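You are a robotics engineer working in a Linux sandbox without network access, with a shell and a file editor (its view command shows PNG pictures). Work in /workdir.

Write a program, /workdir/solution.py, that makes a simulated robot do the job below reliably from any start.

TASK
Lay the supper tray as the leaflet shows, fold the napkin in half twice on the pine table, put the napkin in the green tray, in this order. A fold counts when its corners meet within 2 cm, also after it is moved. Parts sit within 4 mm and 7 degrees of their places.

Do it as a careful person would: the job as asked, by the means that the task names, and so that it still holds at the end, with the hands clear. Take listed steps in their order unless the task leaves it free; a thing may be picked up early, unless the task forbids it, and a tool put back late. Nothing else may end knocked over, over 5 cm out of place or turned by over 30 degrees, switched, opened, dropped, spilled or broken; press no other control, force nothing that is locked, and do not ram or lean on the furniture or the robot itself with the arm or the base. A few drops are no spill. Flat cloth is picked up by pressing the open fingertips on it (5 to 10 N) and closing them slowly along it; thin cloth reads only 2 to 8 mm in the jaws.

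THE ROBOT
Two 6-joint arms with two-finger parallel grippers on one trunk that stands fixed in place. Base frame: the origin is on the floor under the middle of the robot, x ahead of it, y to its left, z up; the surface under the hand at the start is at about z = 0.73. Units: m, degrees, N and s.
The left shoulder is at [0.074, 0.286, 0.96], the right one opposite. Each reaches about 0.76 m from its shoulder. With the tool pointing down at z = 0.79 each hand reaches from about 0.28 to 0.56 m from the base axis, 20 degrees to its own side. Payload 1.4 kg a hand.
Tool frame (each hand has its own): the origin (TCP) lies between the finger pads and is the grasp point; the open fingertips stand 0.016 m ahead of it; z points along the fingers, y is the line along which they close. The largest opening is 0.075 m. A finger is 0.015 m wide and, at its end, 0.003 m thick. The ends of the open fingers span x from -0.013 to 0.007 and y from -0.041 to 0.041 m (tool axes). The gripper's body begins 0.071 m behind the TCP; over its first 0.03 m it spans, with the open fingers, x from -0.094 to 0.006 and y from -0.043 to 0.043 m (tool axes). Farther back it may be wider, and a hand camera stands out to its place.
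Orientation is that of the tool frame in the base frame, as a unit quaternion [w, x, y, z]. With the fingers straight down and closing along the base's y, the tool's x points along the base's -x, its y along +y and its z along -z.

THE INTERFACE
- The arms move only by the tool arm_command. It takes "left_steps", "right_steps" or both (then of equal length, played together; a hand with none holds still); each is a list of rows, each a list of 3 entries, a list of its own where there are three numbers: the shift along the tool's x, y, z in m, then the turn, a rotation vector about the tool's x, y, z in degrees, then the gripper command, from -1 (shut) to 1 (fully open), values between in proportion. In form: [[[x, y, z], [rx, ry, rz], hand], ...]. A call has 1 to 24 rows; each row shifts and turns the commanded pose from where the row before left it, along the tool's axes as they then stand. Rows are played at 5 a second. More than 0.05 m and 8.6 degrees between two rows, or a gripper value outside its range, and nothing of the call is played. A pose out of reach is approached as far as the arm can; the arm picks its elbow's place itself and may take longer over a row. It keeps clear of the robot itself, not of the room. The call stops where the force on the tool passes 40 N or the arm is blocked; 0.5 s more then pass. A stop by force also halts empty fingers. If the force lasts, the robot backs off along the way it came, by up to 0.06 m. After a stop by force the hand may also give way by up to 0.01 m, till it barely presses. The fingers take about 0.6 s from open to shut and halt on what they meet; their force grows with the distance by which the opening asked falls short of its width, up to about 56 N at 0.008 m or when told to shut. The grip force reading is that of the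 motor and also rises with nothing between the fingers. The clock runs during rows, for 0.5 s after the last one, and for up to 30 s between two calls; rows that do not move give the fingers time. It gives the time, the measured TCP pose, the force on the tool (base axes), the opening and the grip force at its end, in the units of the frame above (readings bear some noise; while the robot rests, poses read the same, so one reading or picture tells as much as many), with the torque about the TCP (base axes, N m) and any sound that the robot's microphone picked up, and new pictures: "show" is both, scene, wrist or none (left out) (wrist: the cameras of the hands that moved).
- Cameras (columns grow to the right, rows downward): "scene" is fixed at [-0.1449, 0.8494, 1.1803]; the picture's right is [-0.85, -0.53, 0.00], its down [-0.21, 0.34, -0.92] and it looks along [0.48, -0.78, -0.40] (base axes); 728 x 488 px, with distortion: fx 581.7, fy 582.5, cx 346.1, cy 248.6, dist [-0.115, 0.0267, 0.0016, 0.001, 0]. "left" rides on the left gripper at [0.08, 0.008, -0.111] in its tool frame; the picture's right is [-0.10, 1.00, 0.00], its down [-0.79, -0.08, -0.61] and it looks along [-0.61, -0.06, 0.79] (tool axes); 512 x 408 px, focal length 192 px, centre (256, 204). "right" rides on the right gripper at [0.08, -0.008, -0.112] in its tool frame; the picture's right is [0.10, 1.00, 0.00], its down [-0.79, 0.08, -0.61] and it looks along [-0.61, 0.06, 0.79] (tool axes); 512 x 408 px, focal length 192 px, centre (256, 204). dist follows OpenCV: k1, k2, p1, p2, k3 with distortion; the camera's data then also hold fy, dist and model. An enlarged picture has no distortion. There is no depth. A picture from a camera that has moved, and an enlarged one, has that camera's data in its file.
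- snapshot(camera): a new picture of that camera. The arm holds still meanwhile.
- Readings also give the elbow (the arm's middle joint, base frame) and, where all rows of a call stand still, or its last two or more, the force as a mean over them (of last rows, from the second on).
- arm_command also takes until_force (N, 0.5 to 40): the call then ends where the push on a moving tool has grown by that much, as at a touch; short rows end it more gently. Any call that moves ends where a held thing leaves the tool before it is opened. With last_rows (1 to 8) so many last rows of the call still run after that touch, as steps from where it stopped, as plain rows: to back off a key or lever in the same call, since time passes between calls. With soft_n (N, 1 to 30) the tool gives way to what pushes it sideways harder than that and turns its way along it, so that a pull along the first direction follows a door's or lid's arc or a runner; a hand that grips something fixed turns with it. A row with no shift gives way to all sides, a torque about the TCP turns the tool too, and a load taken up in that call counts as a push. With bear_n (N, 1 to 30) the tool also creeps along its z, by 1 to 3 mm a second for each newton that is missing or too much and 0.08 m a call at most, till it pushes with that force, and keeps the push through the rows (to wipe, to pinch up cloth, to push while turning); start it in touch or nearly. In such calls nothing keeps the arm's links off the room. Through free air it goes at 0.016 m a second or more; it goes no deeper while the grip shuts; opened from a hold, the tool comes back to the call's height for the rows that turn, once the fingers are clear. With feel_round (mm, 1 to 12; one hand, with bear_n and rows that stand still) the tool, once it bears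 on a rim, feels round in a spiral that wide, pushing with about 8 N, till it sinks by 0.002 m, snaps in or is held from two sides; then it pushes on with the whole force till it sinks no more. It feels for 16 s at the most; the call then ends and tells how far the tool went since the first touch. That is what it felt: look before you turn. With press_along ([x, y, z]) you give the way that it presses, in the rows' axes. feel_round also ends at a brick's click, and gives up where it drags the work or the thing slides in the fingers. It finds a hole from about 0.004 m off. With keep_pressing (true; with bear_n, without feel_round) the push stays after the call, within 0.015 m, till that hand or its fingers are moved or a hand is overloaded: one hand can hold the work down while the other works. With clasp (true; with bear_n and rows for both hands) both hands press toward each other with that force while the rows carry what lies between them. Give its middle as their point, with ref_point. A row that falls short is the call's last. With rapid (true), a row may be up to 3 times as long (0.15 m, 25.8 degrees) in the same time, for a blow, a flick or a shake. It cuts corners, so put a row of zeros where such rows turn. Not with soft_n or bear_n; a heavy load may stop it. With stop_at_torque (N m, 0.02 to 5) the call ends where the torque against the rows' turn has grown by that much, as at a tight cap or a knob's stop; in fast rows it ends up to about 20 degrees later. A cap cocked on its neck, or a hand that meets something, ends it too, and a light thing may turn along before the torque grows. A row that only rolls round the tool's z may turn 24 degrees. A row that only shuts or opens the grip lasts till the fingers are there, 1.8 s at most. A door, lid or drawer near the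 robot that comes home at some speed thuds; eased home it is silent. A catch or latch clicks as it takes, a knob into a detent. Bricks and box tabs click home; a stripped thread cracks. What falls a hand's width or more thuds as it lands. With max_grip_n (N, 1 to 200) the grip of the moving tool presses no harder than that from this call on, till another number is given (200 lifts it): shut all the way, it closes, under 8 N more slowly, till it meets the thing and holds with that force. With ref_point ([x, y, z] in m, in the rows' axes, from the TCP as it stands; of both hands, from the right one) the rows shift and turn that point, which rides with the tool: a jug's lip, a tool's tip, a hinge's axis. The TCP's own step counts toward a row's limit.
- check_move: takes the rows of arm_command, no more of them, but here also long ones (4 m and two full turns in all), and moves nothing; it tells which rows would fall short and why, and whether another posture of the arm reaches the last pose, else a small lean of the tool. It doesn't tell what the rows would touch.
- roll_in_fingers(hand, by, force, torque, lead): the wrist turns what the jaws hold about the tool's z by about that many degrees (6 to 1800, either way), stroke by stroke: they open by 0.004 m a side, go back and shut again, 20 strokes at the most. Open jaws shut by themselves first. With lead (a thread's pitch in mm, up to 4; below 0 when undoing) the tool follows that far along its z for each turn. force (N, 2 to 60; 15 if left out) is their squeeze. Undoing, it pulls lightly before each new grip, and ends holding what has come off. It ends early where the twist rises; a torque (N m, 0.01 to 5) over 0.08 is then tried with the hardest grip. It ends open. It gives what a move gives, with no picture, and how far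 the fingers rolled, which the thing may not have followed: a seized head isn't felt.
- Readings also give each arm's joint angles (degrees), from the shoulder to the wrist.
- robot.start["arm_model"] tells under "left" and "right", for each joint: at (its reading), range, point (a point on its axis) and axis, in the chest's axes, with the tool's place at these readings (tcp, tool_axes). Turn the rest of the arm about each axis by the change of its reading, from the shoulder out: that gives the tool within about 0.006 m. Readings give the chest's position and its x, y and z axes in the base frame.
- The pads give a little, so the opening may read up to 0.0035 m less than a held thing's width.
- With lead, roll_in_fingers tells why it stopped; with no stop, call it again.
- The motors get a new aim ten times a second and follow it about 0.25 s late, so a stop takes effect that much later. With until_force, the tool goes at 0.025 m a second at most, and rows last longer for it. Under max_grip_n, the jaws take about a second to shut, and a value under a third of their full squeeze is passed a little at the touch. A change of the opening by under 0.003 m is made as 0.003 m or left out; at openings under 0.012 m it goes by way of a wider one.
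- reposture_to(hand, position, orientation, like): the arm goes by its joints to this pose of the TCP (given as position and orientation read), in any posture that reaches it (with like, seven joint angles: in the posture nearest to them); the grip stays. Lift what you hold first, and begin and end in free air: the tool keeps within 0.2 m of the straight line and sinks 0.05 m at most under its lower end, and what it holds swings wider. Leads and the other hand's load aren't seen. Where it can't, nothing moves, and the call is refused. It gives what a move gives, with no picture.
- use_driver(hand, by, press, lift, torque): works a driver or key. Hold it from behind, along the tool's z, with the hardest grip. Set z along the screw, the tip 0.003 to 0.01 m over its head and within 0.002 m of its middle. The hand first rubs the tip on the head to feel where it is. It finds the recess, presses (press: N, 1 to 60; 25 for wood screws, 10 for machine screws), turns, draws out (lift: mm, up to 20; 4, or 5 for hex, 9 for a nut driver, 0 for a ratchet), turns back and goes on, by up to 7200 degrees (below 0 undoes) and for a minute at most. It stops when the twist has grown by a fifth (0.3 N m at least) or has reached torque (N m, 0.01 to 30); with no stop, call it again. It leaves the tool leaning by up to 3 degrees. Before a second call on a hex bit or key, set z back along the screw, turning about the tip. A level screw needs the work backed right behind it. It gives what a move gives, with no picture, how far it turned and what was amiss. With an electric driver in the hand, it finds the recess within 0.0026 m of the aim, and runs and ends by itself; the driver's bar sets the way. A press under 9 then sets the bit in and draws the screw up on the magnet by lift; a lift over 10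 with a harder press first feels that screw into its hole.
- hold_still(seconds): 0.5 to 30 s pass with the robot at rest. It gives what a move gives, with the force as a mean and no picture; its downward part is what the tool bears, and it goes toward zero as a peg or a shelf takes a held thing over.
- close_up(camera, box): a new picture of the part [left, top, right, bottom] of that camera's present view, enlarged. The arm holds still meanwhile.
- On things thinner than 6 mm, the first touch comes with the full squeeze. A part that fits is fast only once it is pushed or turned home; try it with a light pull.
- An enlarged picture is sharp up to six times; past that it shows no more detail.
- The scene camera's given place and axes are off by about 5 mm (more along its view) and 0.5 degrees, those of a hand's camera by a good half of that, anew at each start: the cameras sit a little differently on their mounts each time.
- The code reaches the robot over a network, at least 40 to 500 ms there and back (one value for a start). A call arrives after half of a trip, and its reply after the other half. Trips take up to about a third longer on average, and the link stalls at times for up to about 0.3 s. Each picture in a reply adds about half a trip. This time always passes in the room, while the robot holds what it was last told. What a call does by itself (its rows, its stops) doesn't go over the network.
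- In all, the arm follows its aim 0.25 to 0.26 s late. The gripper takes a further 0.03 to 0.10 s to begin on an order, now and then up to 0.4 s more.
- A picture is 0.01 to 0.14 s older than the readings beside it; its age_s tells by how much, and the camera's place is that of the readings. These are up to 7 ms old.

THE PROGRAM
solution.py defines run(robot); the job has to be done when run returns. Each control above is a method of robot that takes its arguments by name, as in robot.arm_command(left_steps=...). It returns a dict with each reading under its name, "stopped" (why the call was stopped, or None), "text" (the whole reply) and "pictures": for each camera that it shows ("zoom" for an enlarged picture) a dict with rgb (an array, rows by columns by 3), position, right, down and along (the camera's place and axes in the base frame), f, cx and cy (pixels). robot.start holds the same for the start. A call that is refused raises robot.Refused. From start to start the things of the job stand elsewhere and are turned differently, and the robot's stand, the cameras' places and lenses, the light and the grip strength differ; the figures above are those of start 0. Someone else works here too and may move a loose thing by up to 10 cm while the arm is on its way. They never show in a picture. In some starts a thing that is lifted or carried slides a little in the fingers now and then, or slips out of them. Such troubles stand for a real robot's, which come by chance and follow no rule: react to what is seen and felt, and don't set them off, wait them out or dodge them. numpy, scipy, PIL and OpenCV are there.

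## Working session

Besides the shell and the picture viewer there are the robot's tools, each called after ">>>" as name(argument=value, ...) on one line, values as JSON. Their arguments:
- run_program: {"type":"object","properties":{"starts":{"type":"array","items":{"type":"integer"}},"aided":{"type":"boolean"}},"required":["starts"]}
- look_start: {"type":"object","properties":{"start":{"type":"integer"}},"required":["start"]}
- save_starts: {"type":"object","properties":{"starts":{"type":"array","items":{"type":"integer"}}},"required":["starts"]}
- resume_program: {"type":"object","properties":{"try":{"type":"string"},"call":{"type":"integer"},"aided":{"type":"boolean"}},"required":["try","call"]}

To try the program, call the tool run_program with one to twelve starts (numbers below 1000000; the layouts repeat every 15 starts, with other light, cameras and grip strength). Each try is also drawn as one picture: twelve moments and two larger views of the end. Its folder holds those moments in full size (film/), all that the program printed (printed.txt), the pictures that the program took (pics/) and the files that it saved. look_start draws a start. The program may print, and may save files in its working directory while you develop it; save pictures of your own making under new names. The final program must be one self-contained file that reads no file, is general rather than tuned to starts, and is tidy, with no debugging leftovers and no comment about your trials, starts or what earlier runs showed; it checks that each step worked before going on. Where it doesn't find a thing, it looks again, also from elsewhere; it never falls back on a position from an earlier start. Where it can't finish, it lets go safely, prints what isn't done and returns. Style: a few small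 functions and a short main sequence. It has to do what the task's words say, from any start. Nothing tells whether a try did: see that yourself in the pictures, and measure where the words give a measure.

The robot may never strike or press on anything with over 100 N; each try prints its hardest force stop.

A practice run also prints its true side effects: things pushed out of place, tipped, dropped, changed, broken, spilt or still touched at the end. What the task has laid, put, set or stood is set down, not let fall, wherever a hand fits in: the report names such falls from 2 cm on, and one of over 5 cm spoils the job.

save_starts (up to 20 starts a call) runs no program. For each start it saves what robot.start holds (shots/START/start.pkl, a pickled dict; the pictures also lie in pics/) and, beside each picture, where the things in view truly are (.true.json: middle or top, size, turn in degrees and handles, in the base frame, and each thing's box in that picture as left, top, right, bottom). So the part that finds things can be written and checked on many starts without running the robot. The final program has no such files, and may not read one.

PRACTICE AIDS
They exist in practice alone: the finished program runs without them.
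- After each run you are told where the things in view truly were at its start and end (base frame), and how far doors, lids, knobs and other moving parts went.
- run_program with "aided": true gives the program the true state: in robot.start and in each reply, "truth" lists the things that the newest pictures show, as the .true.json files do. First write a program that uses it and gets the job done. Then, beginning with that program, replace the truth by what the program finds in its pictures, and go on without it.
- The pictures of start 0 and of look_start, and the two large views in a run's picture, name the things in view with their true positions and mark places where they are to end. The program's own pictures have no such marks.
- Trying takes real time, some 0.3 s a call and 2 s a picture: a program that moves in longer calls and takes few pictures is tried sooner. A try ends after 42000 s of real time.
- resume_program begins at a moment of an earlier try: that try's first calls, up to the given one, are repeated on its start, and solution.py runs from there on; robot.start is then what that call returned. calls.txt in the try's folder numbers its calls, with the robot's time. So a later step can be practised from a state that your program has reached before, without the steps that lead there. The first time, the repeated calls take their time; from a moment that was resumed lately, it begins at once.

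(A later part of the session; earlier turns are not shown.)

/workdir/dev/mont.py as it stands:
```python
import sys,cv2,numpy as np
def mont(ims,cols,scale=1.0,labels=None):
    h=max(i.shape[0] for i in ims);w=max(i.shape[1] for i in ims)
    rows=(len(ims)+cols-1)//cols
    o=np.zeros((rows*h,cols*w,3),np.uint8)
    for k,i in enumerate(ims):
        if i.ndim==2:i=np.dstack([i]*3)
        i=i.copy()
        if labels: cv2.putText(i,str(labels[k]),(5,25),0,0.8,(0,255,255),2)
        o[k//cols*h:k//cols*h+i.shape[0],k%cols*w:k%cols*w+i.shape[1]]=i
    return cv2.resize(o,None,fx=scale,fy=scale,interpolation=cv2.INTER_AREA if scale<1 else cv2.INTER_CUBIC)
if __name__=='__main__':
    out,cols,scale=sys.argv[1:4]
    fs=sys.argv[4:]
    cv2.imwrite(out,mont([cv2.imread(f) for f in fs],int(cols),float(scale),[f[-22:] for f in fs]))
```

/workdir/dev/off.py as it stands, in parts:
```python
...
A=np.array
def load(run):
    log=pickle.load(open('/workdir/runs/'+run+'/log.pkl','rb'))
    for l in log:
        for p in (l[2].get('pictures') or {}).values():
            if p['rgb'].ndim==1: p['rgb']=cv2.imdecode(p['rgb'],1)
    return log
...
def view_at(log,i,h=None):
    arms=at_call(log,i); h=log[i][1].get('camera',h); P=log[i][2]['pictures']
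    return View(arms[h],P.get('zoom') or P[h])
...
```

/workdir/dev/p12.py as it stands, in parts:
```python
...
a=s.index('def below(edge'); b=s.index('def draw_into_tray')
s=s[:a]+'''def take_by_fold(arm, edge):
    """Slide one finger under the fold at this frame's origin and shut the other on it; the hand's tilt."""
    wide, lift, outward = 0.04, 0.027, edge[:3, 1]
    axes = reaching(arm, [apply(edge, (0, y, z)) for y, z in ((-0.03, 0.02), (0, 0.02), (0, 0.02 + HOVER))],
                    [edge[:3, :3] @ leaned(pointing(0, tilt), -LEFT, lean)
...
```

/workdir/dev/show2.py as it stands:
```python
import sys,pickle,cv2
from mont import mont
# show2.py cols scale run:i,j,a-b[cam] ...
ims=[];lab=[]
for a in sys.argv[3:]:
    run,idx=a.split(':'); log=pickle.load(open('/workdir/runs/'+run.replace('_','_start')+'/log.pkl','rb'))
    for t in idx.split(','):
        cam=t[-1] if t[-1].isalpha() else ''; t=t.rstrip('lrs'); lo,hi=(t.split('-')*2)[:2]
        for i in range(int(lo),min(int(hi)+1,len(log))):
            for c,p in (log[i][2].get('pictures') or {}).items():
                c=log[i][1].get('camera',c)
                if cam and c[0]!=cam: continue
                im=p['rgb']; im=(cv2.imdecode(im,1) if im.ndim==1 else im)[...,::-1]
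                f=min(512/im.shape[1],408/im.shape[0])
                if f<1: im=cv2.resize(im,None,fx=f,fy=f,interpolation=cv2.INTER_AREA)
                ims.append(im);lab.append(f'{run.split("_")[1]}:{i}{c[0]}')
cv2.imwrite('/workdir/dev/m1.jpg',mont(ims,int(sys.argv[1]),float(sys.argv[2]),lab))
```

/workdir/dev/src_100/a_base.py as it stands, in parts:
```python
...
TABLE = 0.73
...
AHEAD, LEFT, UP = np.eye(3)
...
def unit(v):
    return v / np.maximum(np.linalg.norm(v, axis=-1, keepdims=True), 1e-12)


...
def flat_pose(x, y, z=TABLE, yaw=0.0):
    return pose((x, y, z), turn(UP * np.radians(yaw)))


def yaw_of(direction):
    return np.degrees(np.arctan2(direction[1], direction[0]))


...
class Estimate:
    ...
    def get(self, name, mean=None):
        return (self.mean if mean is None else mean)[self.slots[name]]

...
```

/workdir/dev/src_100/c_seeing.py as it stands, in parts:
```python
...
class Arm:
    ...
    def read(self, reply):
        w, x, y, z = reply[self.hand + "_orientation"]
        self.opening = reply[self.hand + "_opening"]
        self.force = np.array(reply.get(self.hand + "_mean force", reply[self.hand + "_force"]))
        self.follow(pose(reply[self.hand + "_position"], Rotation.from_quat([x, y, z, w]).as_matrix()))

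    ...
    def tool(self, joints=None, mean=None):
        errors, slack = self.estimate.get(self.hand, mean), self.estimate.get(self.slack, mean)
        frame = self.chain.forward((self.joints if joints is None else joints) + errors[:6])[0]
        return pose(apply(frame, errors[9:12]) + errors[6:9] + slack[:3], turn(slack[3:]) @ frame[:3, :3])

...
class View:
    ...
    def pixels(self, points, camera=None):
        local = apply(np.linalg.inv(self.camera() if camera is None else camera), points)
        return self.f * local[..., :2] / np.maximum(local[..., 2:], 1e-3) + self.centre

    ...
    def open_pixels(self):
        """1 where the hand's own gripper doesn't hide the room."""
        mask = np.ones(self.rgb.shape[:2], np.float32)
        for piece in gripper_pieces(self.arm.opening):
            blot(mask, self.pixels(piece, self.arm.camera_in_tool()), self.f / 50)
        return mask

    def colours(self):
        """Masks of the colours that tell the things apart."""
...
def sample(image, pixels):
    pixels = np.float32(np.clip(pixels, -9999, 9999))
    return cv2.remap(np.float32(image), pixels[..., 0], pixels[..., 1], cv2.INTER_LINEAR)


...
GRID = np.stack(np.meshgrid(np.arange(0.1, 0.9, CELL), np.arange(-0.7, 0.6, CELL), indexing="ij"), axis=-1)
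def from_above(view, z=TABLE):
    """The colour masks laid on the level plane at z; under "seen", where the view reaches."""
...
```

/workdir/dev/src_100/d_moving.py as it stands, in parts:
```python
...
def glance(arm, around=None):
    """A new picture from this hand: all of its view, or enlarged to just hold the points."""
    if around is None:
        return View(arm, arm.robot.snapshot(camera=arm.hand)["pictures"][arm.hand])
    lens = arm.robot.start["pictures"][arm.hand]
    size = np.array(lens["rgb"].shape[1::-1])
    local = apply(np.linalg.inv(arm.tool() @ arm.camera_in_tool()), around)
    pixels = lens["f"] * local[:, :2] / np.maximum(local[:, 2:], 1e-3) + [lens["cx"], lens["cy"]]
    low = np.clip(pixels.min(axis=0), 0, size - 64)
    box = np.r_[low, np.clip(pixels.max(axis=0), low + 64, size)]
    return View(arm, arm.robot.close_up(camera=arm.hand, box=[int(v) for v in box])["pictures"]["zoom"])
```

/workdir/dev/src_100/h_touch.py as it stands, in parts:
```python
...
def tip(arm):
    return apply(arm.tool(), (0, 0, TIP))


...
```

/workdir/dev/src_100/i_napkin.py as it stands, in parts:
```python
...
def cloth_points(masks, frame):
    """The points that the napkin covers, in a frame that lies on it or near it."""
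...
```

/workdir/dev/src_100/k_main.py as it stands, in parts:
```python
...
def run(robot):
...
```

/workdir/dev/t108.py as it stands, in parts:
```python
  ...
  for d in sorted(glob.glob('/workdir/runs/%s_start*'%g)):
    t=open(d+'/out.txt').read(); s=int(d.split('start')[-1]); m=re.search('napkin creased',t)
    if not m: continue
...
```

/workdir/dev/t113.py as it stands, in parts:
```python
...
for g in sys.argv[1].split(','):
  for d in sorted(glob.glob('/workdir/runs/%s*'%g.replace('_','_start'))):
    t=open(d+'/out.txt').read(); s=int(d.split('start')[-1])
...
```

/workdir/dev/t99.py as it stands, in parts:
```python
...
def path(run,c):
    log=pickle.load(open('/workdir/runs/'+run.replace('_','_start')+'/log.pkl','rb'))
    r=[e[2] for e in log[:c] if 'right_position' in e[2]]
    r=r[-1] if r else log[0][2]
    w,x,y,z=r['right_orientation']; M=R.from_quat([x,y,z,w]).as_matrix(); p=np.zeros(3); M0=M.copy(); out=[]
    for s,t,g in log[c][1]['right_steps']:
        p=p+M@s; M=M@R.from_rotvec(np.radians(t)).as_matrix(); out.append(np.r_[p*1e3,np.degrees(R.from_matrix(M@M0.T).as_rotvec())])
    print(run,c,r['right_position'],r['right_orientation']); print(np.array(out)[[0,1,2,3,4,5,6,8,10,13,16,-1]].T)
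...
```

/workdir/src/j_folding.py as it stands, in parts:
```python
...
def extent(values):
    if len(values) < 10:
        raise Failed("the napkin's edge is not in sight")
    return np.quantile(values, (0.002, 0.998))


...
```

```bash
cd /workdir/dev; cat > t140.py <<'E'
"""slide of the strip's right corners during the scoop: at press, after sweep, after shut"""
import sys,glob,re,pickle,numpy as np,os
rows=[]
for d in sorted(sum((glob.glob('/workdir/runs/%s_*'%r) for r in sys.argv[1:]),[])):
    if not os.path.exists(d+'/out.txt'): continue
    L=open(d+'/out.txt').read().splitlines(); n=0; st=None; ids=[]; sc=None; f2=None; tr=None
    for l in L:
        m=re.match(r'#(\d+)',l)
        if m: n=int(m.group(1))
        if 'napkin pressed' in l and st is None: st=n
        if st and not sc and m and "close_up {'camera': 'right', 'box': [126" in l: ids.append(n)
        if 'napkin scooped' in l and not sc: sc=n
        if 'napkin FOLD2' in l and f2 is None: f2=np.array(eval(l[l.index('[['):l.index(']]')+2]))*1e3
        if 'napkin TRAY' in l: tr=np.array(eval(l[l.index('[['):l.index(']]')+2]))*1e3
    if not sc or f2 is None: continue
    log=pickle.load(open(d+'/log.pkl','rb'))
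    def C(i):
        for k in range(i,0,-1):
            for t in log[k][2].get('truth') or []:
                if t['name']=='napkin': return np.array(t['own_corners'])*1e3
    c=[C(i) for i in [st]+ids[:3]]
    ns=sum('napkin scooped' in l for l in L); nu=sum('NOTE unjam' in l for l in L)
    s=[(x-c[0])[[0,3],1] for x in c[1:]]
    rel=(f2-f2[0])[1:,1]
    mp=lambda q:max(np.linalg.norm(a-b) for a in q for b in q)
    print(d[-12:].replace('_start',' '),'L%-2d'%(int(d.split('start')[1])%15),*['%3.0f/%3.0f '%tuple(v) for v in s],'| c3-c0 %3.0f>%3.0f | f2 y'%((c[0][3]-c[0][0])[1],(c[-1][3]-c[-1][0])[1]),'%4.0f%4.0f%4.0f'%tuple(rel),'c2-c1 %3.0f'%(rel[1]-rel[0]),'max %3.0f %3.0f'%(mp(f2),mp(tr) if tr is not None else 0),'*'*(ns-1)+'j'*nu)
E
python3 t140.py 079 089 098 099 100
```

```text
079 291 L6    0/  0    7/  7    7/  7  | c3-c0   4>  4 | f2 y   -4   8   8 c2-c1  12 max  15  14 
079 292 L7    0/  0    9/  8   18/ 11  | c3-c0   6> -1 | f2 y    2  14   2 c2-c1  12 max  15  17 
079 294 L9    0/  0    9/  7   13/ 11  | c3-c0   8>  6 | f2 y  -10  -2   7 c2-c1   8 max  17  12 
079 295 L10   0/  0    8/  4   11/  5  | c3-c0  18> 12 | f2 y   -4   7  15 c2-c1  11 max  20  18 
079 296 L11   0/  0    6/  6    8/  6  | c3-c0   6>  4 | f2 y  -10   0   6 c2-c1  10 max  16  15 
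079 299 L14   0/  0    6/  6   19/ 11  | c3-c0   8>  0 | f2 y   -5   3   0 c2-c1   8 max  12  12 
079 304 L4    0/  0    7/  5    7/  5  | c3-c0  10>  8 | f2 y   -7  -1   9 c2-c1   6 max  17  10 **
079 309 L9    0/  0    7/  6   12/  9  | c3-c0   8>  5 | f2 y   -4  12   6 c2-c1  16 max  27  30 
079 319 L4    0/  0   10/  7   17/ 11  | c3-c0   8>  2 | f2 y    0  13   4 c2-c1  13 max  26  25 
079 334 L4    0/  0    6/  5   13/  9  | c3-c0   6>  2 | f2 y   -6  11   6 c2-c1  17 max  18  20 
089 335 L5    0/  0   10/  8   17/ 11  | c3-c0   7>  1 | f2 y   -5   4   2 c2-c1   9 max  10  12 
089 336 L6    0/  0    7/  6    7/  6  | c3-c0   9>  8 | f2 y  -26 -25   9 c2-c1   1 max  37  37 ****
089 337 L7    0/  0    8/  6   15/  9  | c3-c0   7>  1 | f2 y   -5   9   3 c2-c1  14 max  15  17 
089 338 L8    0/  0    7/  7    7/  7  | c3-c0   8>  8 | f2 y   -5  13  -7 c2-c1  18 max  21  34 **
089 339 L9    0/  0    9/  6   16/ 11  | c3-c0  12>  7 | f2 y   -8   1   8 c2-c1   9 max  16  14 
089 340 L10   0/  0   11/  9   15/ 11  | c3-c0   9>  5 | f2 y   -8  -3   8 c2-c1   5 max  16  16 
089 341 L11   0/  0    8/  8   10/  8  | c3-c0   6>  4 | f2 y   -5   5   6 c2-c1  10 max  11  13 
089 342 L12   0/  0    7/  6   12/  9  | c3-c0   9>  6 | f2 y   -2   6   7 c2-c1   8 max  12  12 
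089 343 L13   0/  0    8/  7   15/ 10  | c3-c0   7>  2 | f2 y   -8   4   4 c2-c1  12 max  12  13 
089 344 L14   0/  0    8/  7    9/  8  | c3-c0   7>  6 | f2 y    0   7   7 c2-c1   7 max   9  12 *
089 345 L0    0/  0    8/  8   10/  9  | c3-c0   8>  7 | f2 y   -6   9  10 c2-c1  15 max  18  17 
089 346 L1    0/  0    7/  7   12/  9  | c3-c0   8>  5 | f2 y   -7   4   9 c2-c1  11 max  16  16 
098 347 L2    0/  0    6/  6   19/  9  | c3-c0   7> -3 | f2 y  -11   0   1 c2-c1  11 max  20  18 *j
098 348 L3    0/  0   11/ 11   19/ 15  | c3-c0  15> 11 | f2 y    0  -1  15 c2-c1  -1 max  24  18 
098 350 L5    0/  0   10/  8   16/ 10  | c3-c0   8>  2 | f2 y   -9   0   5 c2-c1   9 max  14  15 
098 351 L6    0/  0    8/  8   11/  9  | c3-c0   6>  4 | f2 y  -10  -1   7 c2-c1   9 max  17  11 
098 353 L8    0/  0    9/  8   11/  9  | c3-c0   6>  4 | f2 y   -6   5   7 c2-c1  11 max  14  15 
098 355 L10   0/  0    7/  7   10/  8  | c3-c0   8>  6 | f2 y   -9  -1   8 c2-c1   8 max  17  12 
098 357 L12   0/  0    7/  6   10/  8  | c3-c0   7>  5 | f2 y   -4   5   7 c2-c1   9 max  13  14 
098 362 L2    0/  0    9/  8   14/ 10  | c3-c0  13>  9 | f2 y   -6   1  14 c2-c1   7 max  21  14 
098 363 L3    0/  0    7/  6   12/  8  | c3-c0   9>  5 | f2 y   -8   3   8 c2-c1  11 max  16  14 
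098 364 L4    0/  0    8/  8   13/ 11  | c3-c0   6>  4 | f2 y   -5   8   6 c2-c1  13 max  17  17 
098 379 L4    0/  0    9/  7   17/ 12  | c3-c0  14>  9 | f2 y  -16  -4   9 c2-c1  12 max  26  16 
099 380 L5    0/  0   10/ 10   19/ 13  | c3-c0   8>  2 | f2 y   -9  -6   3 c2-c1   3 max  17  14 
099 381 L6    0/  0    9/  8    9/  8  | c3-c0   7>  6 | f2 y  -10  -1  11 c2-c1   9 max  21  10 
099 383 L8    0/  0    6/  5   54/ 16  | c3-c0   7>-31 | f2 y  -27  -6 -30 c2-c1  21 max  41  47 j
099 384 L9    0/  0   10/ 11   11/ 11  | c3-c0   8>  8 | f2 y   -7   3  10 c2-c1  10 max  17  15 
099 385 L10   0/  0    7/  7   14/ 11  | c3-c0   6>  3 | f2 y  -11  -3   5 c2-c1   8 max  16  10 
099 386 L11   0/  0    8/  7   11/  8  | c3-c0   7>  4 | f2 y   -6   4   7 c2-c1  10 max  14  14 
099 387 L12   0/  0    7/  6   15/  9  | c3-c0   7>  1 | f2 y   -2   8   3 c2-c1  10 max  10  12 
099 388 L13   0/  0    7/  7    9/  8  | c3-c0   8>  7 | f2 y   -7   3  10 c2-c1  10 max  18  16 
099 389 L14   0/  0    9/  9   17/ 11  | c3-c0  14>  8 | f2 y   -8  -1  11 c2-c1   7 max  22  19 
099 394 L4    0/  0    8/  6   14/  9  | c3-c0   8>  3 | f2 y  -10  -1   4 c2-c1   9 max  14  12 
100 395 L5    0/  0    9/  8   13/ 10  | c3-c0   9>  6 | f2 y   -6   3   7 c2-c1   9 max  13  13 
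100 396 L6    0/  0    9/  9   14/ 10  | c3-c0   6>  2 | f2 y   -3   9   6 c2-c1  12 max  14  13 
100 397 L7    0/  0    8/  8   15/ 10  | c3-c0   6>  1 | f2 y  -25  -3  -2 c2-c1  22 max  25  33 *
100 398 L8    0/  0    8/  7   13/  8  | c3-c0   7>  2 | f2 y   -9   2   5 c2-c1  11 max  18  13 
100 399 L9    0/  0    9/  9   12/ 10  | c3-c0   6>  4 | f2 y   -6   4   6 c2-c1  10 max  14  12 
100 400 L10   0/  0    7/  6   18/ 12  | c3-c0   7>  1 | f2 y  -27 -10   2 c2-c1  17 max  31  25 
100 401 L11   0/  0    8/  8    9/  8  | c3-c0   6>  5 | f2 y   -2   9   8 c2-c1  11 max  11  13 
100 402 L12   0/  0    5/  5    6/  5  | c3-c0   6>  5 | f2 y    3  14   8 c2-c1  11 max  15  18 
100 403 L13   0/  0    8/  9    9/  9  | c3-c0   7>  7 | f2 y   -8   4  10 c2-c1  12 max  18  17 
100 404 L14   0/  0    7/  6   11/  8  | c3-c0   8>  5 | f2 y   -1   8   9 c2-c1   9 max  11  14 
100 405 L0    0/  0    8/  7   15/ 11  | c3-c0   6>  2 | f2 y   -2   8   5 c2-c1  10 max  10  10 
100 406 L1    0/  0    6/  6   12/  9  | c3-c0   8>  5 | f2 y   -4   6   9 c2-c1  10 max  13  14 
```

```bash
cd /workdir/dev; cat > t141.py <<'E'
"""last picture before a marker: t141.py MARK cols scale back RUNS.."""
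import sys,glob,re,subprocess
mark,cols,scale,back=sys.argv[1:5]; args=[]
for d in sorted(sum((glob.glob('/workdir/runs/%s*'%r.replace('_','_start')) for r in sys.argv[5:]),[])):
    ids=[]
    for l in open(d+'/out.txt'):
        m=re.match(r'#(\d+)',l)
        if m and ('close_up' in l or 'snapshot' in l or "'wrist'" in l): ids.append(m.group(1))
        if mark in l: args.append(d.split('/')[-1].replace('_start','_')+':'+','.join(ids[-int(b)] for b in back.split(','))); break
subprocess.run(['python3','show2.py',cols,scale]+args)
E
python3 t141.py 'napkin down' 6 0.6 4,1 100
```

```text
(no output)
```

View /workdir/dev/m1.jpg

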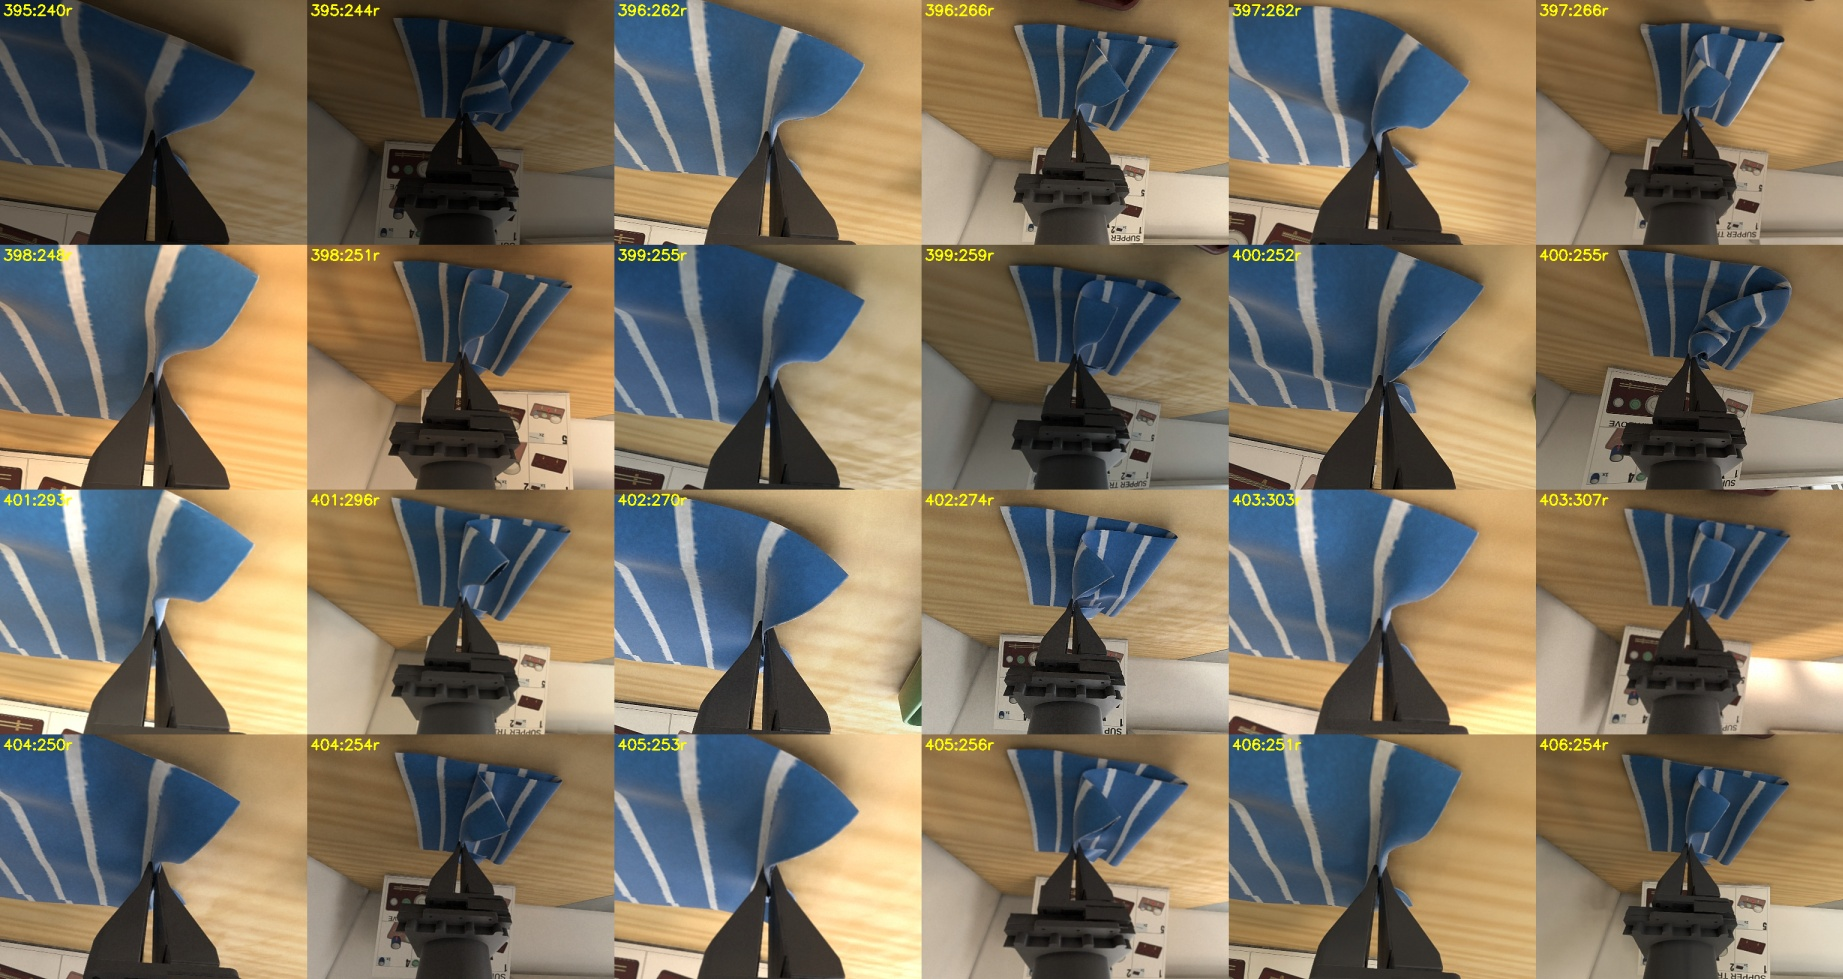

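```bash
cd /workdir/dev; cat t125.py; cat > t142.py <<'E'
"""cloth masks round the tips at each scoop's shut -> scoops.pkl"""
from off import *
import re,os
VERB[0]=False
out=pickle.load(open('scoops.pkl','rb')) if os.path.exists('scoops.pkl') else {}
xs=np.arange(-0.05,0.0501,0.002); ys=np.arange(-0.03,0.0501,0.002)
for d in sorted(sum((glob.glob('/workdir/runs/%s_*'%r) for r in sys.argv[1:]),[])):
    if not os.path.exists(d+'/log.pkl'): continue
    name=d.split('/')[-1]; ids=[]; marks=[]
    for l in open(d+'/out.txt'):
        m=re.match(r'#(\d+)',l)
        if m and ('close_up' in l or 'snapshot' in l) and 'scene' not in l: ids.append(int(m.group(1)))
        if 'napkin scooped' in l: marks.append(ids[-1])
    if not marks: continue
    log=load(name)
    for k,i in enumerate(marks):
        v=view_at(log,i); a=v.arm; T=a.tool(); ey=unit(T[:3,1]*[1,1,0]); ey*=np.sign(ey[1]); ex=np.cross(ey,UP)
        P=tip(a)*[1,1,0]+TABLE*UP+xs[:,None,None]*ex+ys[None,:,None]*ey
        px=v.pixels(P); seen=sample(v.open_pixels(),px)>.99
        out[name,k]=dict(i=i,cloth=seen&(sample(v.colours()['cloth'],px)>.5),seen=seen,rgb=sample(v.rgb,px),o=a.opening,z=tip(a)[2]-TABLE)
pickle.dump(out,open('scoops.pkl','wb')); print(len(out))
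E
ls ../runs | cut -c1-3 | sort | uniq -c | awk '$1>3{printf "%s ",$2}'; time python3 t142.py 042 058 076 079 089 098 099 100
```

```text
# share of cloth beside the outer finger after the scoop vs. outcome
from off import *
import re,glob,sys
VERB[0]=False
for d in sorted(glob.glob('/workdir/runs/0*_start*')):
    run=d.split('/')[-1]
    if run[:3] not in sys.argv[1:]: continue
    try: t=open(d+'/out.txt').read()
    except: continue
    L=t.split('\n'); log=None
    for i,l in enumerate(L):
        if 'napkin scooped' not in l: continue
        m=re.match(r"#(\d+) snapshot",L[i-1])
        if not m: continue
        log=log or load(run); v=view_at(log,int(m.group(1))); a=v.arm; T=a.tool(); tp=apply(T,(0,0,TIP))
        ydir=T[:3,1]*np.sign(T[1,1]); F=flat_pose(tp[0],tp[1],TABLE,yaw_of(ydir)-90)
        M=from_above(v); loc=(GRID-F[:2,3])@F[:2,:2]
        out=[]
        for x0,x1,y0,y1 in((-0.01,0.015,0.012,0.026),(0.0,0.02,0.012,0.026),(0.005,0.025,0.014,0.028)):
            box=(loc[...,0]>x0)&(loc[...,0]<x1)&(loc[...,1]>y0)&(loc[...,1]<y1)&M['seen']
            out.append('%.2f/%.2f(%d)'%(M['cloth'][box].mean(),M['wood'][box].mean(),box.sum()))
        rest='\n'.join(L[i+1:]); nxt=rest.find('napkin scooped'); dn=re.search(r'napkin down (\[\[.*?\]\])',rest)
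        if dn and (nxt<0 or dn.start()<nxt):
            c=np.array(eval(dn.group(1)))*1e3; res='c1-c2 %3.0f'%np.linalg.norm(c[1]-c[2])
        else: res='retry'
        print(run,'L%-2d'%(int(run[9:])%15),'o=%.1f'%(a.opening*1e3),*out,res,flush=True)
006 007 008 009 012 013 014 015 016 018 019 021 022 027 028 030 032 034 035 036 037 038 042 058 068 069 076 079 089 098 099 100 109
real	0m22.177s
user	0m20.335s
sys	0m1.639s
```

```bash
cd /workdir/dev; cat > t143.py <<'E'
import pickle,numpy as np,cv2
from mont import mont
S=pickle.load(open('scoops.pkl','rb'))
xs=np.arange(-0.05,0.0501,0.002); ys=np.arange(-0.03,0.0501,0.002)
K=[k for k in S if k[0][:3]>='076']
mean=np.mean([S[k]['cloth'] for k in K],0)
def im(a): return cv2.resize(np.uint8(np.clip(a,0,255)),None,fx=6,fy=6,interpolation=cv2.INTER_NEAREST)
ims=[im(np.dstack([mean*255]*3))];lab=['mean']
def win(s,x0,x1,y0,y1): return s['cloth'][np.ix_((xs>x0)&(xs<x1),(ys>y0)&(ys<y1))].mean()
W=(-0.021,-0.009,0.007,0.015)
R=sorted(S,key=lambda k:-win(S[k],*W))
for k in R[:31]:
    ims.append(im(S[k]['rgb'])); lab.append('%s/%d %.2f %.1f'%(k[0][9:],k[1],win(S[k],*W),S[k]['o']*1e3))
cv2.imwrite('m1.jpg',mont(ims,8,0.9,lab))
print([round(float(win(S[k],*W)),2) for k in R])
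E
python3 t143.py
```

```text
[1.0, 1.0, 1.0, 1.0, 1.0, 1.0, 1.0, 1.0, 1.0, 1.0, 1.0, 1.0, 1.0, 1.0, 1.0, 1.0, 1.0, 1.0, 1.0, 1.0, 1.0, 1.0, 1.0, 1.0, 1.0, 1.0, 1.0, 1.0, 1.0, 1.0, 1.0, 1.0, 1.0, 1.0, 1.0, 1.0, 1.0, 1.0, 1.0, 1.0, 1.0, 1.0, 1.0, 1.0, 1.0, 1.0, 1.0, 1.0, 1.0, 1.0, 1.0, 1.0, 1.0, 1.0, 1.0, 1.0, 0.96, 0.96, 0.96, 0.92, 0.88, 0.83, 0.83, 0.79, 0.75, 0.71, 0.71, 0.71, 0.67, 0.62, 0.62, 0.58, 0.58, 0.58, 0.54, 0.54, 0.5, 0.5, 0.5, 0.5, 0.5, 0.46, 0.46, 0.42, 0.38, 0.38, 0.33, 0.33, 0.33, 0.29, 0.29, 0.25, 0.25, 0.25, 0.25, 0.17, 0.17, 0.17, 0.17, 0.17, 0.17, 0.12, 0.12, 0.12, 0.08, 0.04, 0.04, 0.04, 0.0]
```

View /workdir/dev/m1.jpg

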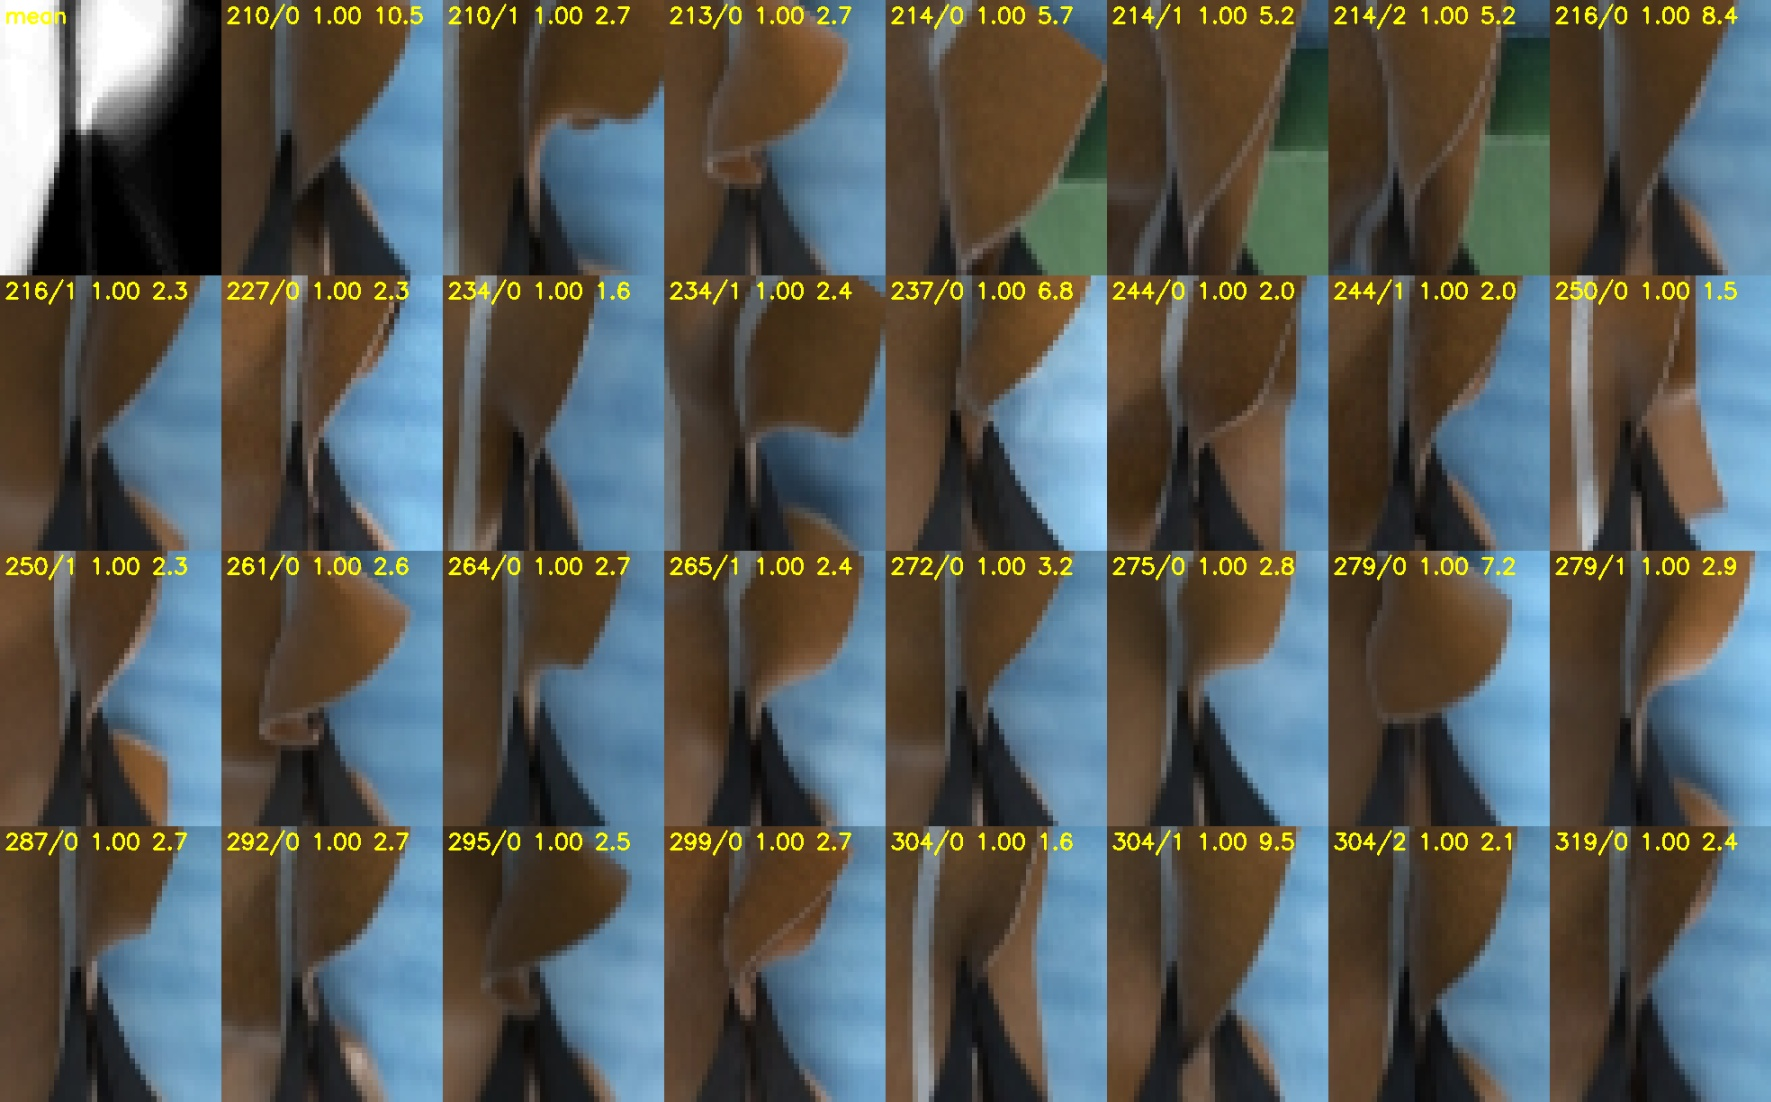

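```bash
cd /workdir/dev; cat > t144.py <<'E'
"""stripe position before the scoop (vs hem) and after the shut (vs tip), and the landing"""
from off import *
import re,os
VERB[0]=False
R=[]
for d in sorted(sum((glob.glob('/workdir/runs/%s_*'%r) for r in sys.argv[1:]),[])):
    name=d.split('/')[-1]; ids=[]; hov=[]; marks=[]; f2=cr=None
    for l in open(d+'/out.txt'):
        m=re.match(r'#(\d+)',l)
        if m and ('close_up' in l or 'snapshot' in l) and 'scene' not in l: ids.append(int(m.group(1)))
        if m and "'wrist'" in l: hov.append(int(m.group(1)))
        if 'napkin scooped' in l: marks.append((hov[-1],ids[-1]))
        if 'napkin creased' in l and cr is None: cr=A(eval(l[l.index('[['):l.index(']]')+2]))*1e3
    if not marks or cr is None: continue
    log=load(name); h,i=marks[-1]
    v=view_at(log,i); a=v.arm; T=a.tool(); ey=unit(T[:3,1]*[1,1,0]); ey*=np.sign(ey[1]); F=flat_pose(*tip(a)[:2],TABLE,yaw_of(ey)-90)
    def stripes(view,z):
        x,y=((GRID[from_above(view,TABLE+z)['white']]-F[:2,3])@F[:2,:2]).T; return x,y
    x,y=stripes(v,0.002); s2=np.median(y[(abs(x+.02)<.02)&(y<-.02)&(y>-.055)]); s3=np.median(y[(abs(x+.02)<.02)&(y<s2-.02)&(y>s2-.055)])
    w=view_at(log,h,'right'); x,y=cloth_points(from_above(w),F).T; hem=extent(y[abs(x)<.02])[1]
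    x,y=stripes(w,0.002); s1=np.median(y[(abs(x)<.03)&(y<hem-.016)&(y>hem-.06)])-hem
    c=cr-cr[0]; ey2=F[:3,1]; rel=c@ey2
    R.append([s1*1e3,s2*1e3,s3*1e3,*rel[1:],a.opening*1e3])
    print(name[9:],'*'*(len(marks)-1),end=' '); print(np.round(R[-1]).astype(int).tolist(),end='; ')
R=A(R); R=R[np.isfinite(R).all(1)]; print(); print('mean',R.mean(0),'sd',R.std(0)); print(np.round(np.corrcoef(R.T),2))
E
python3 t144.py 076 079 089 098 099 100 2>/dev/null
```

```text
260  [-43, -44, -82, 2, 5, 4, 3]; 261  [-44, -45, -85, -4, 7, 7, 3]; 264  [-43, -45, -84, 4, 20, 12, 3]; 265 * [-32, -40, -77, -1, 20, 8, 2]; 272  [-41, -45, -83, -6, 9, 3, 3]; 275  [-42, -43, -82, 4, 15, 7, 3]; 276  [-42, -44, -84, 0, 9, 9, 3]; 279 * [-35, -36, -76, -1, 9, 6, 3]; 280  [-43, -43, -82, 8, 20, 8, 3]; 287  [-44, -44, -83, -4, 4, 5, 3]; 291  [-39, -41, -80, 0, 10, 8, 3]; 292  [-44, -44, -82, 2, 16, 2, 3]; 294  [-43, -45, -84, -1, 7, 8, 3]; 295  [-43, -44, -82, 1, 15, 16, 2]; 296  [-44, -44, -82, -1, 7, 7, 3]; 299  [-43, -41, -78, -4, 1, -1, 3]; 304 ** [-33, -43, -79, 0, 5, 8, 2]; 309  [-40, -43, -81, -2, 16, 7, 2]; 319  [-45, -45, -83, 2, 17, 6, 2]; 334  [-42, -44, -82, -3, 15, 6, 2]; 335  [-44, -44, -83, -2, 8, 3, 2]; 336 **** [-30, -42, -77, -25, -23, 9, 2]; 337  [-43, -44, -82, -2, 14, 4, 2]; 338 ** [-34, -36, -70, -3, 15, -6, 3]; 339  [-44, -44, -83, -4, 7, 8, 3]; 340  [-44, -44, -82, -3, 5, 9, 2]; 341  [-42, -44, -83, -2, 9, 6, 2]; 342  [-44, -44, -82, 0, 9, 7, 2]; 343  [-42, -39, -77, -3, 9, 5, 2]; 344 * [-33, -39, -76, 3, 12, 7, 2]; 345  [-43, -43, -82, -3, 13, 10, 2]; 346  [-42, -44, -82, -2, 12, 10, 3]; 347 * [-35, -42, -80, -9, 2, 2, 3]; 348  [-48, -44, -84, 4, 11, 16, 2]; 350  [-44, -44, -82, -3, 6, 6, 2]; 351  [-42, -41, -81, -4, 2, 7, 3]; 353  [-44, -43, -81, -3, 10, 7, 3]; 355  [-43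, -43, -82, -2, 9, 9, 3]; 357  [-42, -43, -83, 0, 11, 7, 3]; 362  [-46, -45, -85, 0, 6, 13, 3]; 363  [-44, -44, -82, -4, 10, 7, 3]; 364  [-42, -43, -81, -2, 14, 5, 3]; 379  [-48, -45, -84, -8, 1, 10, 2]; 380  [-44, -44, -83, -2, 7, 5, 3]; 381  [-42, -42, -81, -1, 5, 11, 3]; 383  [-42, -29, -63, -27, 3, -29, 2]; 384  [-44, -44, -83, -1, 10, 9, 3]; 385  [-43, -45, -83, 0, 6, 6, 3]; 386  [-44, -45, -83, -2, 8, 7, 3]; 387  [-42, -42, -80, -1, 10, 4, 3]; 388  [-42, -45, -83, -3, 9, 10, 2]; 389  [-48, -44, -83, -1, 6, 12, 3]; 394  [-43, -45, -83, -3, 6, 5, 3]; 395  [-44, -43, -82, 0, 10, 8, 2]; 396  [-42, -40, -79, -1, 12, 7, 3]; 397 * [-36, -32, -69, -25, -3, 0, 2]; 398  [-42, -42, -80, -7, 5, 4, 2]; 399  [-42, -43, -83, 0, 9, 7, 3]; 400  [-44, -44, -83, -27, -10, 4, 2]; 401  [-42, -44, -82, -1, 12, 7, 3]; 402  [-42, -44, -84, 5, 18, 9, 2]; 403  [-44, -44, -82, -3, 8, 11, 3]; 404  [-43, -44, -83, 2, 13, 9, 2]; 405  [-44, -44, -82, 4, 12, 4, 2]; 406  [-43, -46, -84, -2, 9, 9, 2]; 
mean [-42.0043 -42.7996 -81.1322  -2.7635   8.7181   6.4634   2.5646] sd [3.5575 2.9203 3.678  6.6054 6.6002 5.604  0.2421]
[[ 1.    0.51  0.57 -0.27 -0.17 -0.2  -0.16]
 [ 0.51  1.    0.96 -0.49 -0.16 -0.7  -0.21]
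 [ 0.57  0.96  1.   -0.54 -0.2  -0.75 -0.24]
 [-0.27 -0.49 -0.54  1.    0.76  0.52  0.3 ]
 [-0.17 -0.16 -0.2   0.76  1.    0.16  0.16]
 [-0.2  -0.7  -0.75  0.52  0.16  1.    0.11]
 [-0.16 -0.21 -0.24  0.3   0.16  0.11  1.  ]]
```

```bash
cd /workdir/dev; ls -t e*.py | head -3; cat $(ls -t e*.py | head -1); sed -n '/#239 /,/#253 /p' ../runs/100_start397/out.txt | cut -c1-170
```

```text
e43.py
e42.py
e41.py
S = {'089_336': {'corners': [[586, 33], [429, 22], [450, -303], [605, -299]], 'end': (-4, -1), 'shut': 254, 'before': 246}, '089_338': {'corners': [[551, 38], [392, 33], [397, -294], [552, -297]], 'end': (-1, 1), 'shut': 247, 'before': 238}, '089_344': {'corners': [[575, 33], [417, 20], [443, -306], [599, -299]], 'end': (-5, -3), 'shut': 250, 'before': 241}, '076_265': {'corners': [[594, 38], [435, -1], [513, -317], [670, -286]], 'end': None, 'shut': 256, 'before': 247}, '076_279': {'corners': [[627, 29], [472, 7], [519, -317], [676, -301]], 'end': None, 'shut': 253, 'before': 245}, '058_237': {'corners': [[550, 33], [393, 38], [388, -289], [541, -300]], 'end': None, 'shut': 265, 'before': 256}}
def main(r):
    arms, k = resume(r); left, right = arms; right.asked = 0.0
    s = next(v for x, v in S.items() if x.endswith(str(k)))
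    corners = np.c_[A(s['corners']) / 1e3, [TABLE] * 4]
    strip = frame_of(corners, SQUARE * (0.48, 1, 0) * NAPKIN / 2)
    def scoop(arm, end):
        axes = reaching(arm, [apply(end, (0, -0.02, height)) for height in (0, HOVER)], [end[:3, :3] @ pointing(0, tilt) for tilt in range(20, 36, 2)], 0.052)
        end = end @ pose((*(A(s['end'] or (0, 0)) / 1e3), 0))
        print('  HELD0', arm.opening)
        for wide, dx, dz, yaw in V['ops']:
            if arm.opening < 0.004: break
            grip([arm], wide, 2)
            if dx or dz or yaw: steer({arm: tips_at(tip(arm) + dx * end[:3, 0] + dz * UP, turn(UP * np.radians(yaw)) @ arm.tool()[:3, :3])})
            TRACE('tips', arm)
            grip([arm], 0.0, 3); print('  HELD again', arm.opening, round((tip(arm)[2] - TABLE) * 1e3, 1))
        if arm.opening > 0.004: TRACE('tips', arm); return print('jammed') or 1 / 0
        TRACE('tips', arm); TRACE('napkin', 'scooped')
        return axes, (tip(arm) - end[:3, 3]) @ end[:3, 0]
    G = globals(); old = G['find_folded'], G['crease'], G['check_held']
    def held(a): print('  HELD now', a[0].opening); TRACE('tips', a[0]); old[2](a)
    G.update(find_folded=lambda *a: strip, crease=lambda *a: None, scoop_end=scoop, check_held=held)
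    fold_along(arms)
    G.update(find_folded=old[0], crease=old[1], check_held=old[2])
    edge = find_folded(arms, (0.48, 0.51), 0.05) @ pose(NAPKIN / 4 * LEFT)
    TRACE('napkin', 'FOLD2')
    crease(right, edge, [(x, -0.02) for x in (0.04, -0.04, 0)], 0, 0.014)
    TRACE('napkin', 'creased')
#239 t=281.0   r5 [ 0.482 -0.024  0.779] F[-1.3, -1.0, -0.5] o=40.0 g=0
  napkin pressed [[0.673, -0.3, 0.732], [0.625, 0.019, 0.732], [0.623, 0.023, 0.732], [0.668, -0.294, 0.731]] 0.743 0.53
   reaching right 2 1
#240 t=283.0 {'show': 'wrist'}  r7 [0.548 0.    0.798] F[0.1, -0.2, -0.4] o=52.1 g=0
   fit r green tray 19 19 19 0.08 arm [-0.9 -0.  -1.1] [-0.2  0.   0.1] at [0.4774 0.3033 0.73  ] [-0.   0.   1.2]
   NOTE end -4 1
#241 t=284.2 {'max_grip_n': 200}  r2 [ 0.546 -0.     0.769] F[2.7, 1.3, 0.8] o=52.1 g=0
   NOTE above [ 2. -0. -1.]
#242 t=286.2   r6 [0.545 0.001 0.752] F[3.3, 1.3, 8.0] o=51.8 g=0
   drift press [1.2 0.9 4.1][ 0.3 -0.1 -0. ]
#243 close_up {'camera': 'right', 'box': [126, 70, 386, 278]}
#244 t=288.4   r7 [ 0.546 -0.004  0.751] F[1.0, 1.5, 6.3] o=20.5 g=0
   drift ease [ 0.5  3.1 -0. ][ 0.7 -0.1  0.1]
#245 t=289.8   r4 [ 0.548 -0.002  0.759] F[3.5, 2.0, -1.1] o=20.5 g=0
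#246 close_up {'camera': 'right', 'box': [126, 70, 386, 278]}
#247 t=290.7   r1 [ 0.547 -0.004  0.757] F[0.5, 0.4, -0.5] o=20.5 g=0
   steer [-0.6 -1.4  0.5]
#248 t=292.5   r3 [ 0.547 -0.005  0.755] F[-0.7, 0.1, 0.9] o=1.9 g=46
   HELD [1.9] [6.3]
#249 close_up {'camera': 'right', 'box': [126, 70, 386, 278]}
#250 snapshot {'camera': 'right'}
  napkin scooped [[0.673, -0.285, 0.732], [0.609, 0.03, 0.745], [0.617, 0.032, 0.732], [0.666, -0.284, 0.731]] 0.745 0.52
#251 t=294.2   r2 [ 0.547 -0.005  0.755] F[-0.5, 0.3, 0.4] o=22.0 g=0
#252 t=295.6   r4 [ 0.544 -0.006  0.795] F[1.4, 1.6, -1.7] o=22.0 g=0
#253 t=297.2 {'show': 'wrist'}  r5 [ 0.544 -0.     0.806] F[0.3, -0.7, 0.2] o=51.8 g=0
```

```bash
cd /workdir/dev; grep -n "corners \[\[" ../runs/100_start397/out.txt | tail -3 | cut -c1-150; grep -B30 "napkin scooped" ../runs/099_start383/out.txt | grep "^#\|NOTE\|HELD" | cut -c1-110 | tail -24;  grep -A1 -B3 "napkin FOLD1" ../runs/099_start383/out.txt | cut -c1-150;  grep -B3 "napkin FOLD1" ../runs/100_start397/out.txt | cut -c1-150
```

```text
444:   corners [[678, 182], [359, 186], [357, -141], [678, -147]] [1, 1, 1, 1]
497:   corners [[626, 30], [468, 8], [517, -317], [673, -300]] [1, 1, 1, 1]
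626:   corners [[670, -115], [494, -143], [540, -322], [675, -298]] [1, 1, 1, 1]
   NOTE above [2. 1. 3.]
#237 t=312.6   r6 [ 0.405 -0.004  0.749] F[-1.4, -0.7, 8.1] o=39.9 g=0
#238 t=314.4   r5 [ 0.404 -0.004  0.782] F[0.7, 0.3, -0.7] o=40.1 g=0
#239 t=316.6 {'show': 'wrist'}  r7 [0.472 0.01  0.795] F[-0.6, -0.5, -0.7] o=52.1 g=0
   NOTE end -4 -1
#240 t=317.9 {'max_grip_n': 200}  r2 [0.469 0.008 0.766] F[1.0, 0.7, -0.1] o=52.1 g=0
   NOTE above [1. 0. 2.]
#241 t=319.9   r6 [0.468 0.008 0.747] F[-3.2, -3.1, 8.5] o=51.9 g=0
#242 close_up {'camera': 'right', 'box': [126, 70, 386, 278]}
#243 t=322.3   r7 [0.469 0.004 0.746] F[-0.1, 1.2, 6.9] o=21.5 g=0
#244 t=323.9   r4 [0.468 0.002 0.748] F[0.5, 0.7, -0.1] o=21.5 g=0
#245 close_up {'camera': 'right', 'box': [126, 70, 386, 278]}
#246 t=325.1   r1 [0.467 0.001 0.751] F[2.1, 3.0, -1.1] o=21.5 g=0
#247 t=331.6   r3 [0.469 0.001 0.753] F[0.1, 0.5, -0.5] o=6.8 g=9
   HELD [6.8] [8.5]
#248 t=332.8   r2 [0.469 0.001 0.754] F[-0.6, -0.3, -0.5] o=17.9 g=0
#249 t=333.7   r1 [0.476 0.001 0.758] F[-1.3, -1.1, -0.1] o=17.9 g=0
#250 t=335.6   r3 [0.476 0.001 0.758] F[-0.3, -1.5, 0.3] o=2.1 g=51
   NOTE unjam 2.1
#251 close_up {'camera': 'right', 'box': [126, 70, 386, 278]}
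#252 snapshot {'camera': 'right'}
   fit l tray 65 62 62 0.12 arm [-0.7 -0.2  0.3] [ 0.   0.  -0.2] at [ 0.2833 -0.2909  0.73  ] [0.  0.  0.1]
   corners [[550, 33], [397, 36], [392, -291], [545, -298]] [1, 1, 1, 1]
  napkin seen [[0.547, -0.292, 0.732], [0.549, 0.03, 0.731], [0.543, 0.036, 0.732], [0.543, -0.287, 0.731]] 0.743 0.52
  napkin FOLD1 [[0.547, -0.292, 0.732], [0.549, 0.03, 0.731], [0.543, 0.036, 0.732], [0.543, -0.287, 0.731]] 0.743 0.52
#221 t=287.7   l2 [0.303 0.201 1.021] F[0.7, -0.7, 1.9] o=75.0 g=0
   fit l tray 73 71 71 0.12 arm [-1.  -0.1  0.5] [ 0.   0.  -0.2] at [ 0.3842 -0.2863  0.73  ] [0.  0.  0.3]
   corners [[626, 30], [468, 8], [517, -317], [673, -300]] [1, 1, 1, 1]
  napkin seen [[0.673, -0.3, 0.732], [0.627, 0.018, 0.732], [0.623, 0.023, 0.732], [0.668, -0.294, 0.731]] 0.744 0.53
  napkin FOLD1 [[0.673, -0.3, 0.732], [0.627, 0.018, 0.732], [0.623, 0.023, 0.732], [0.668, -0.294, 0.731]] 0.744 0.53
```

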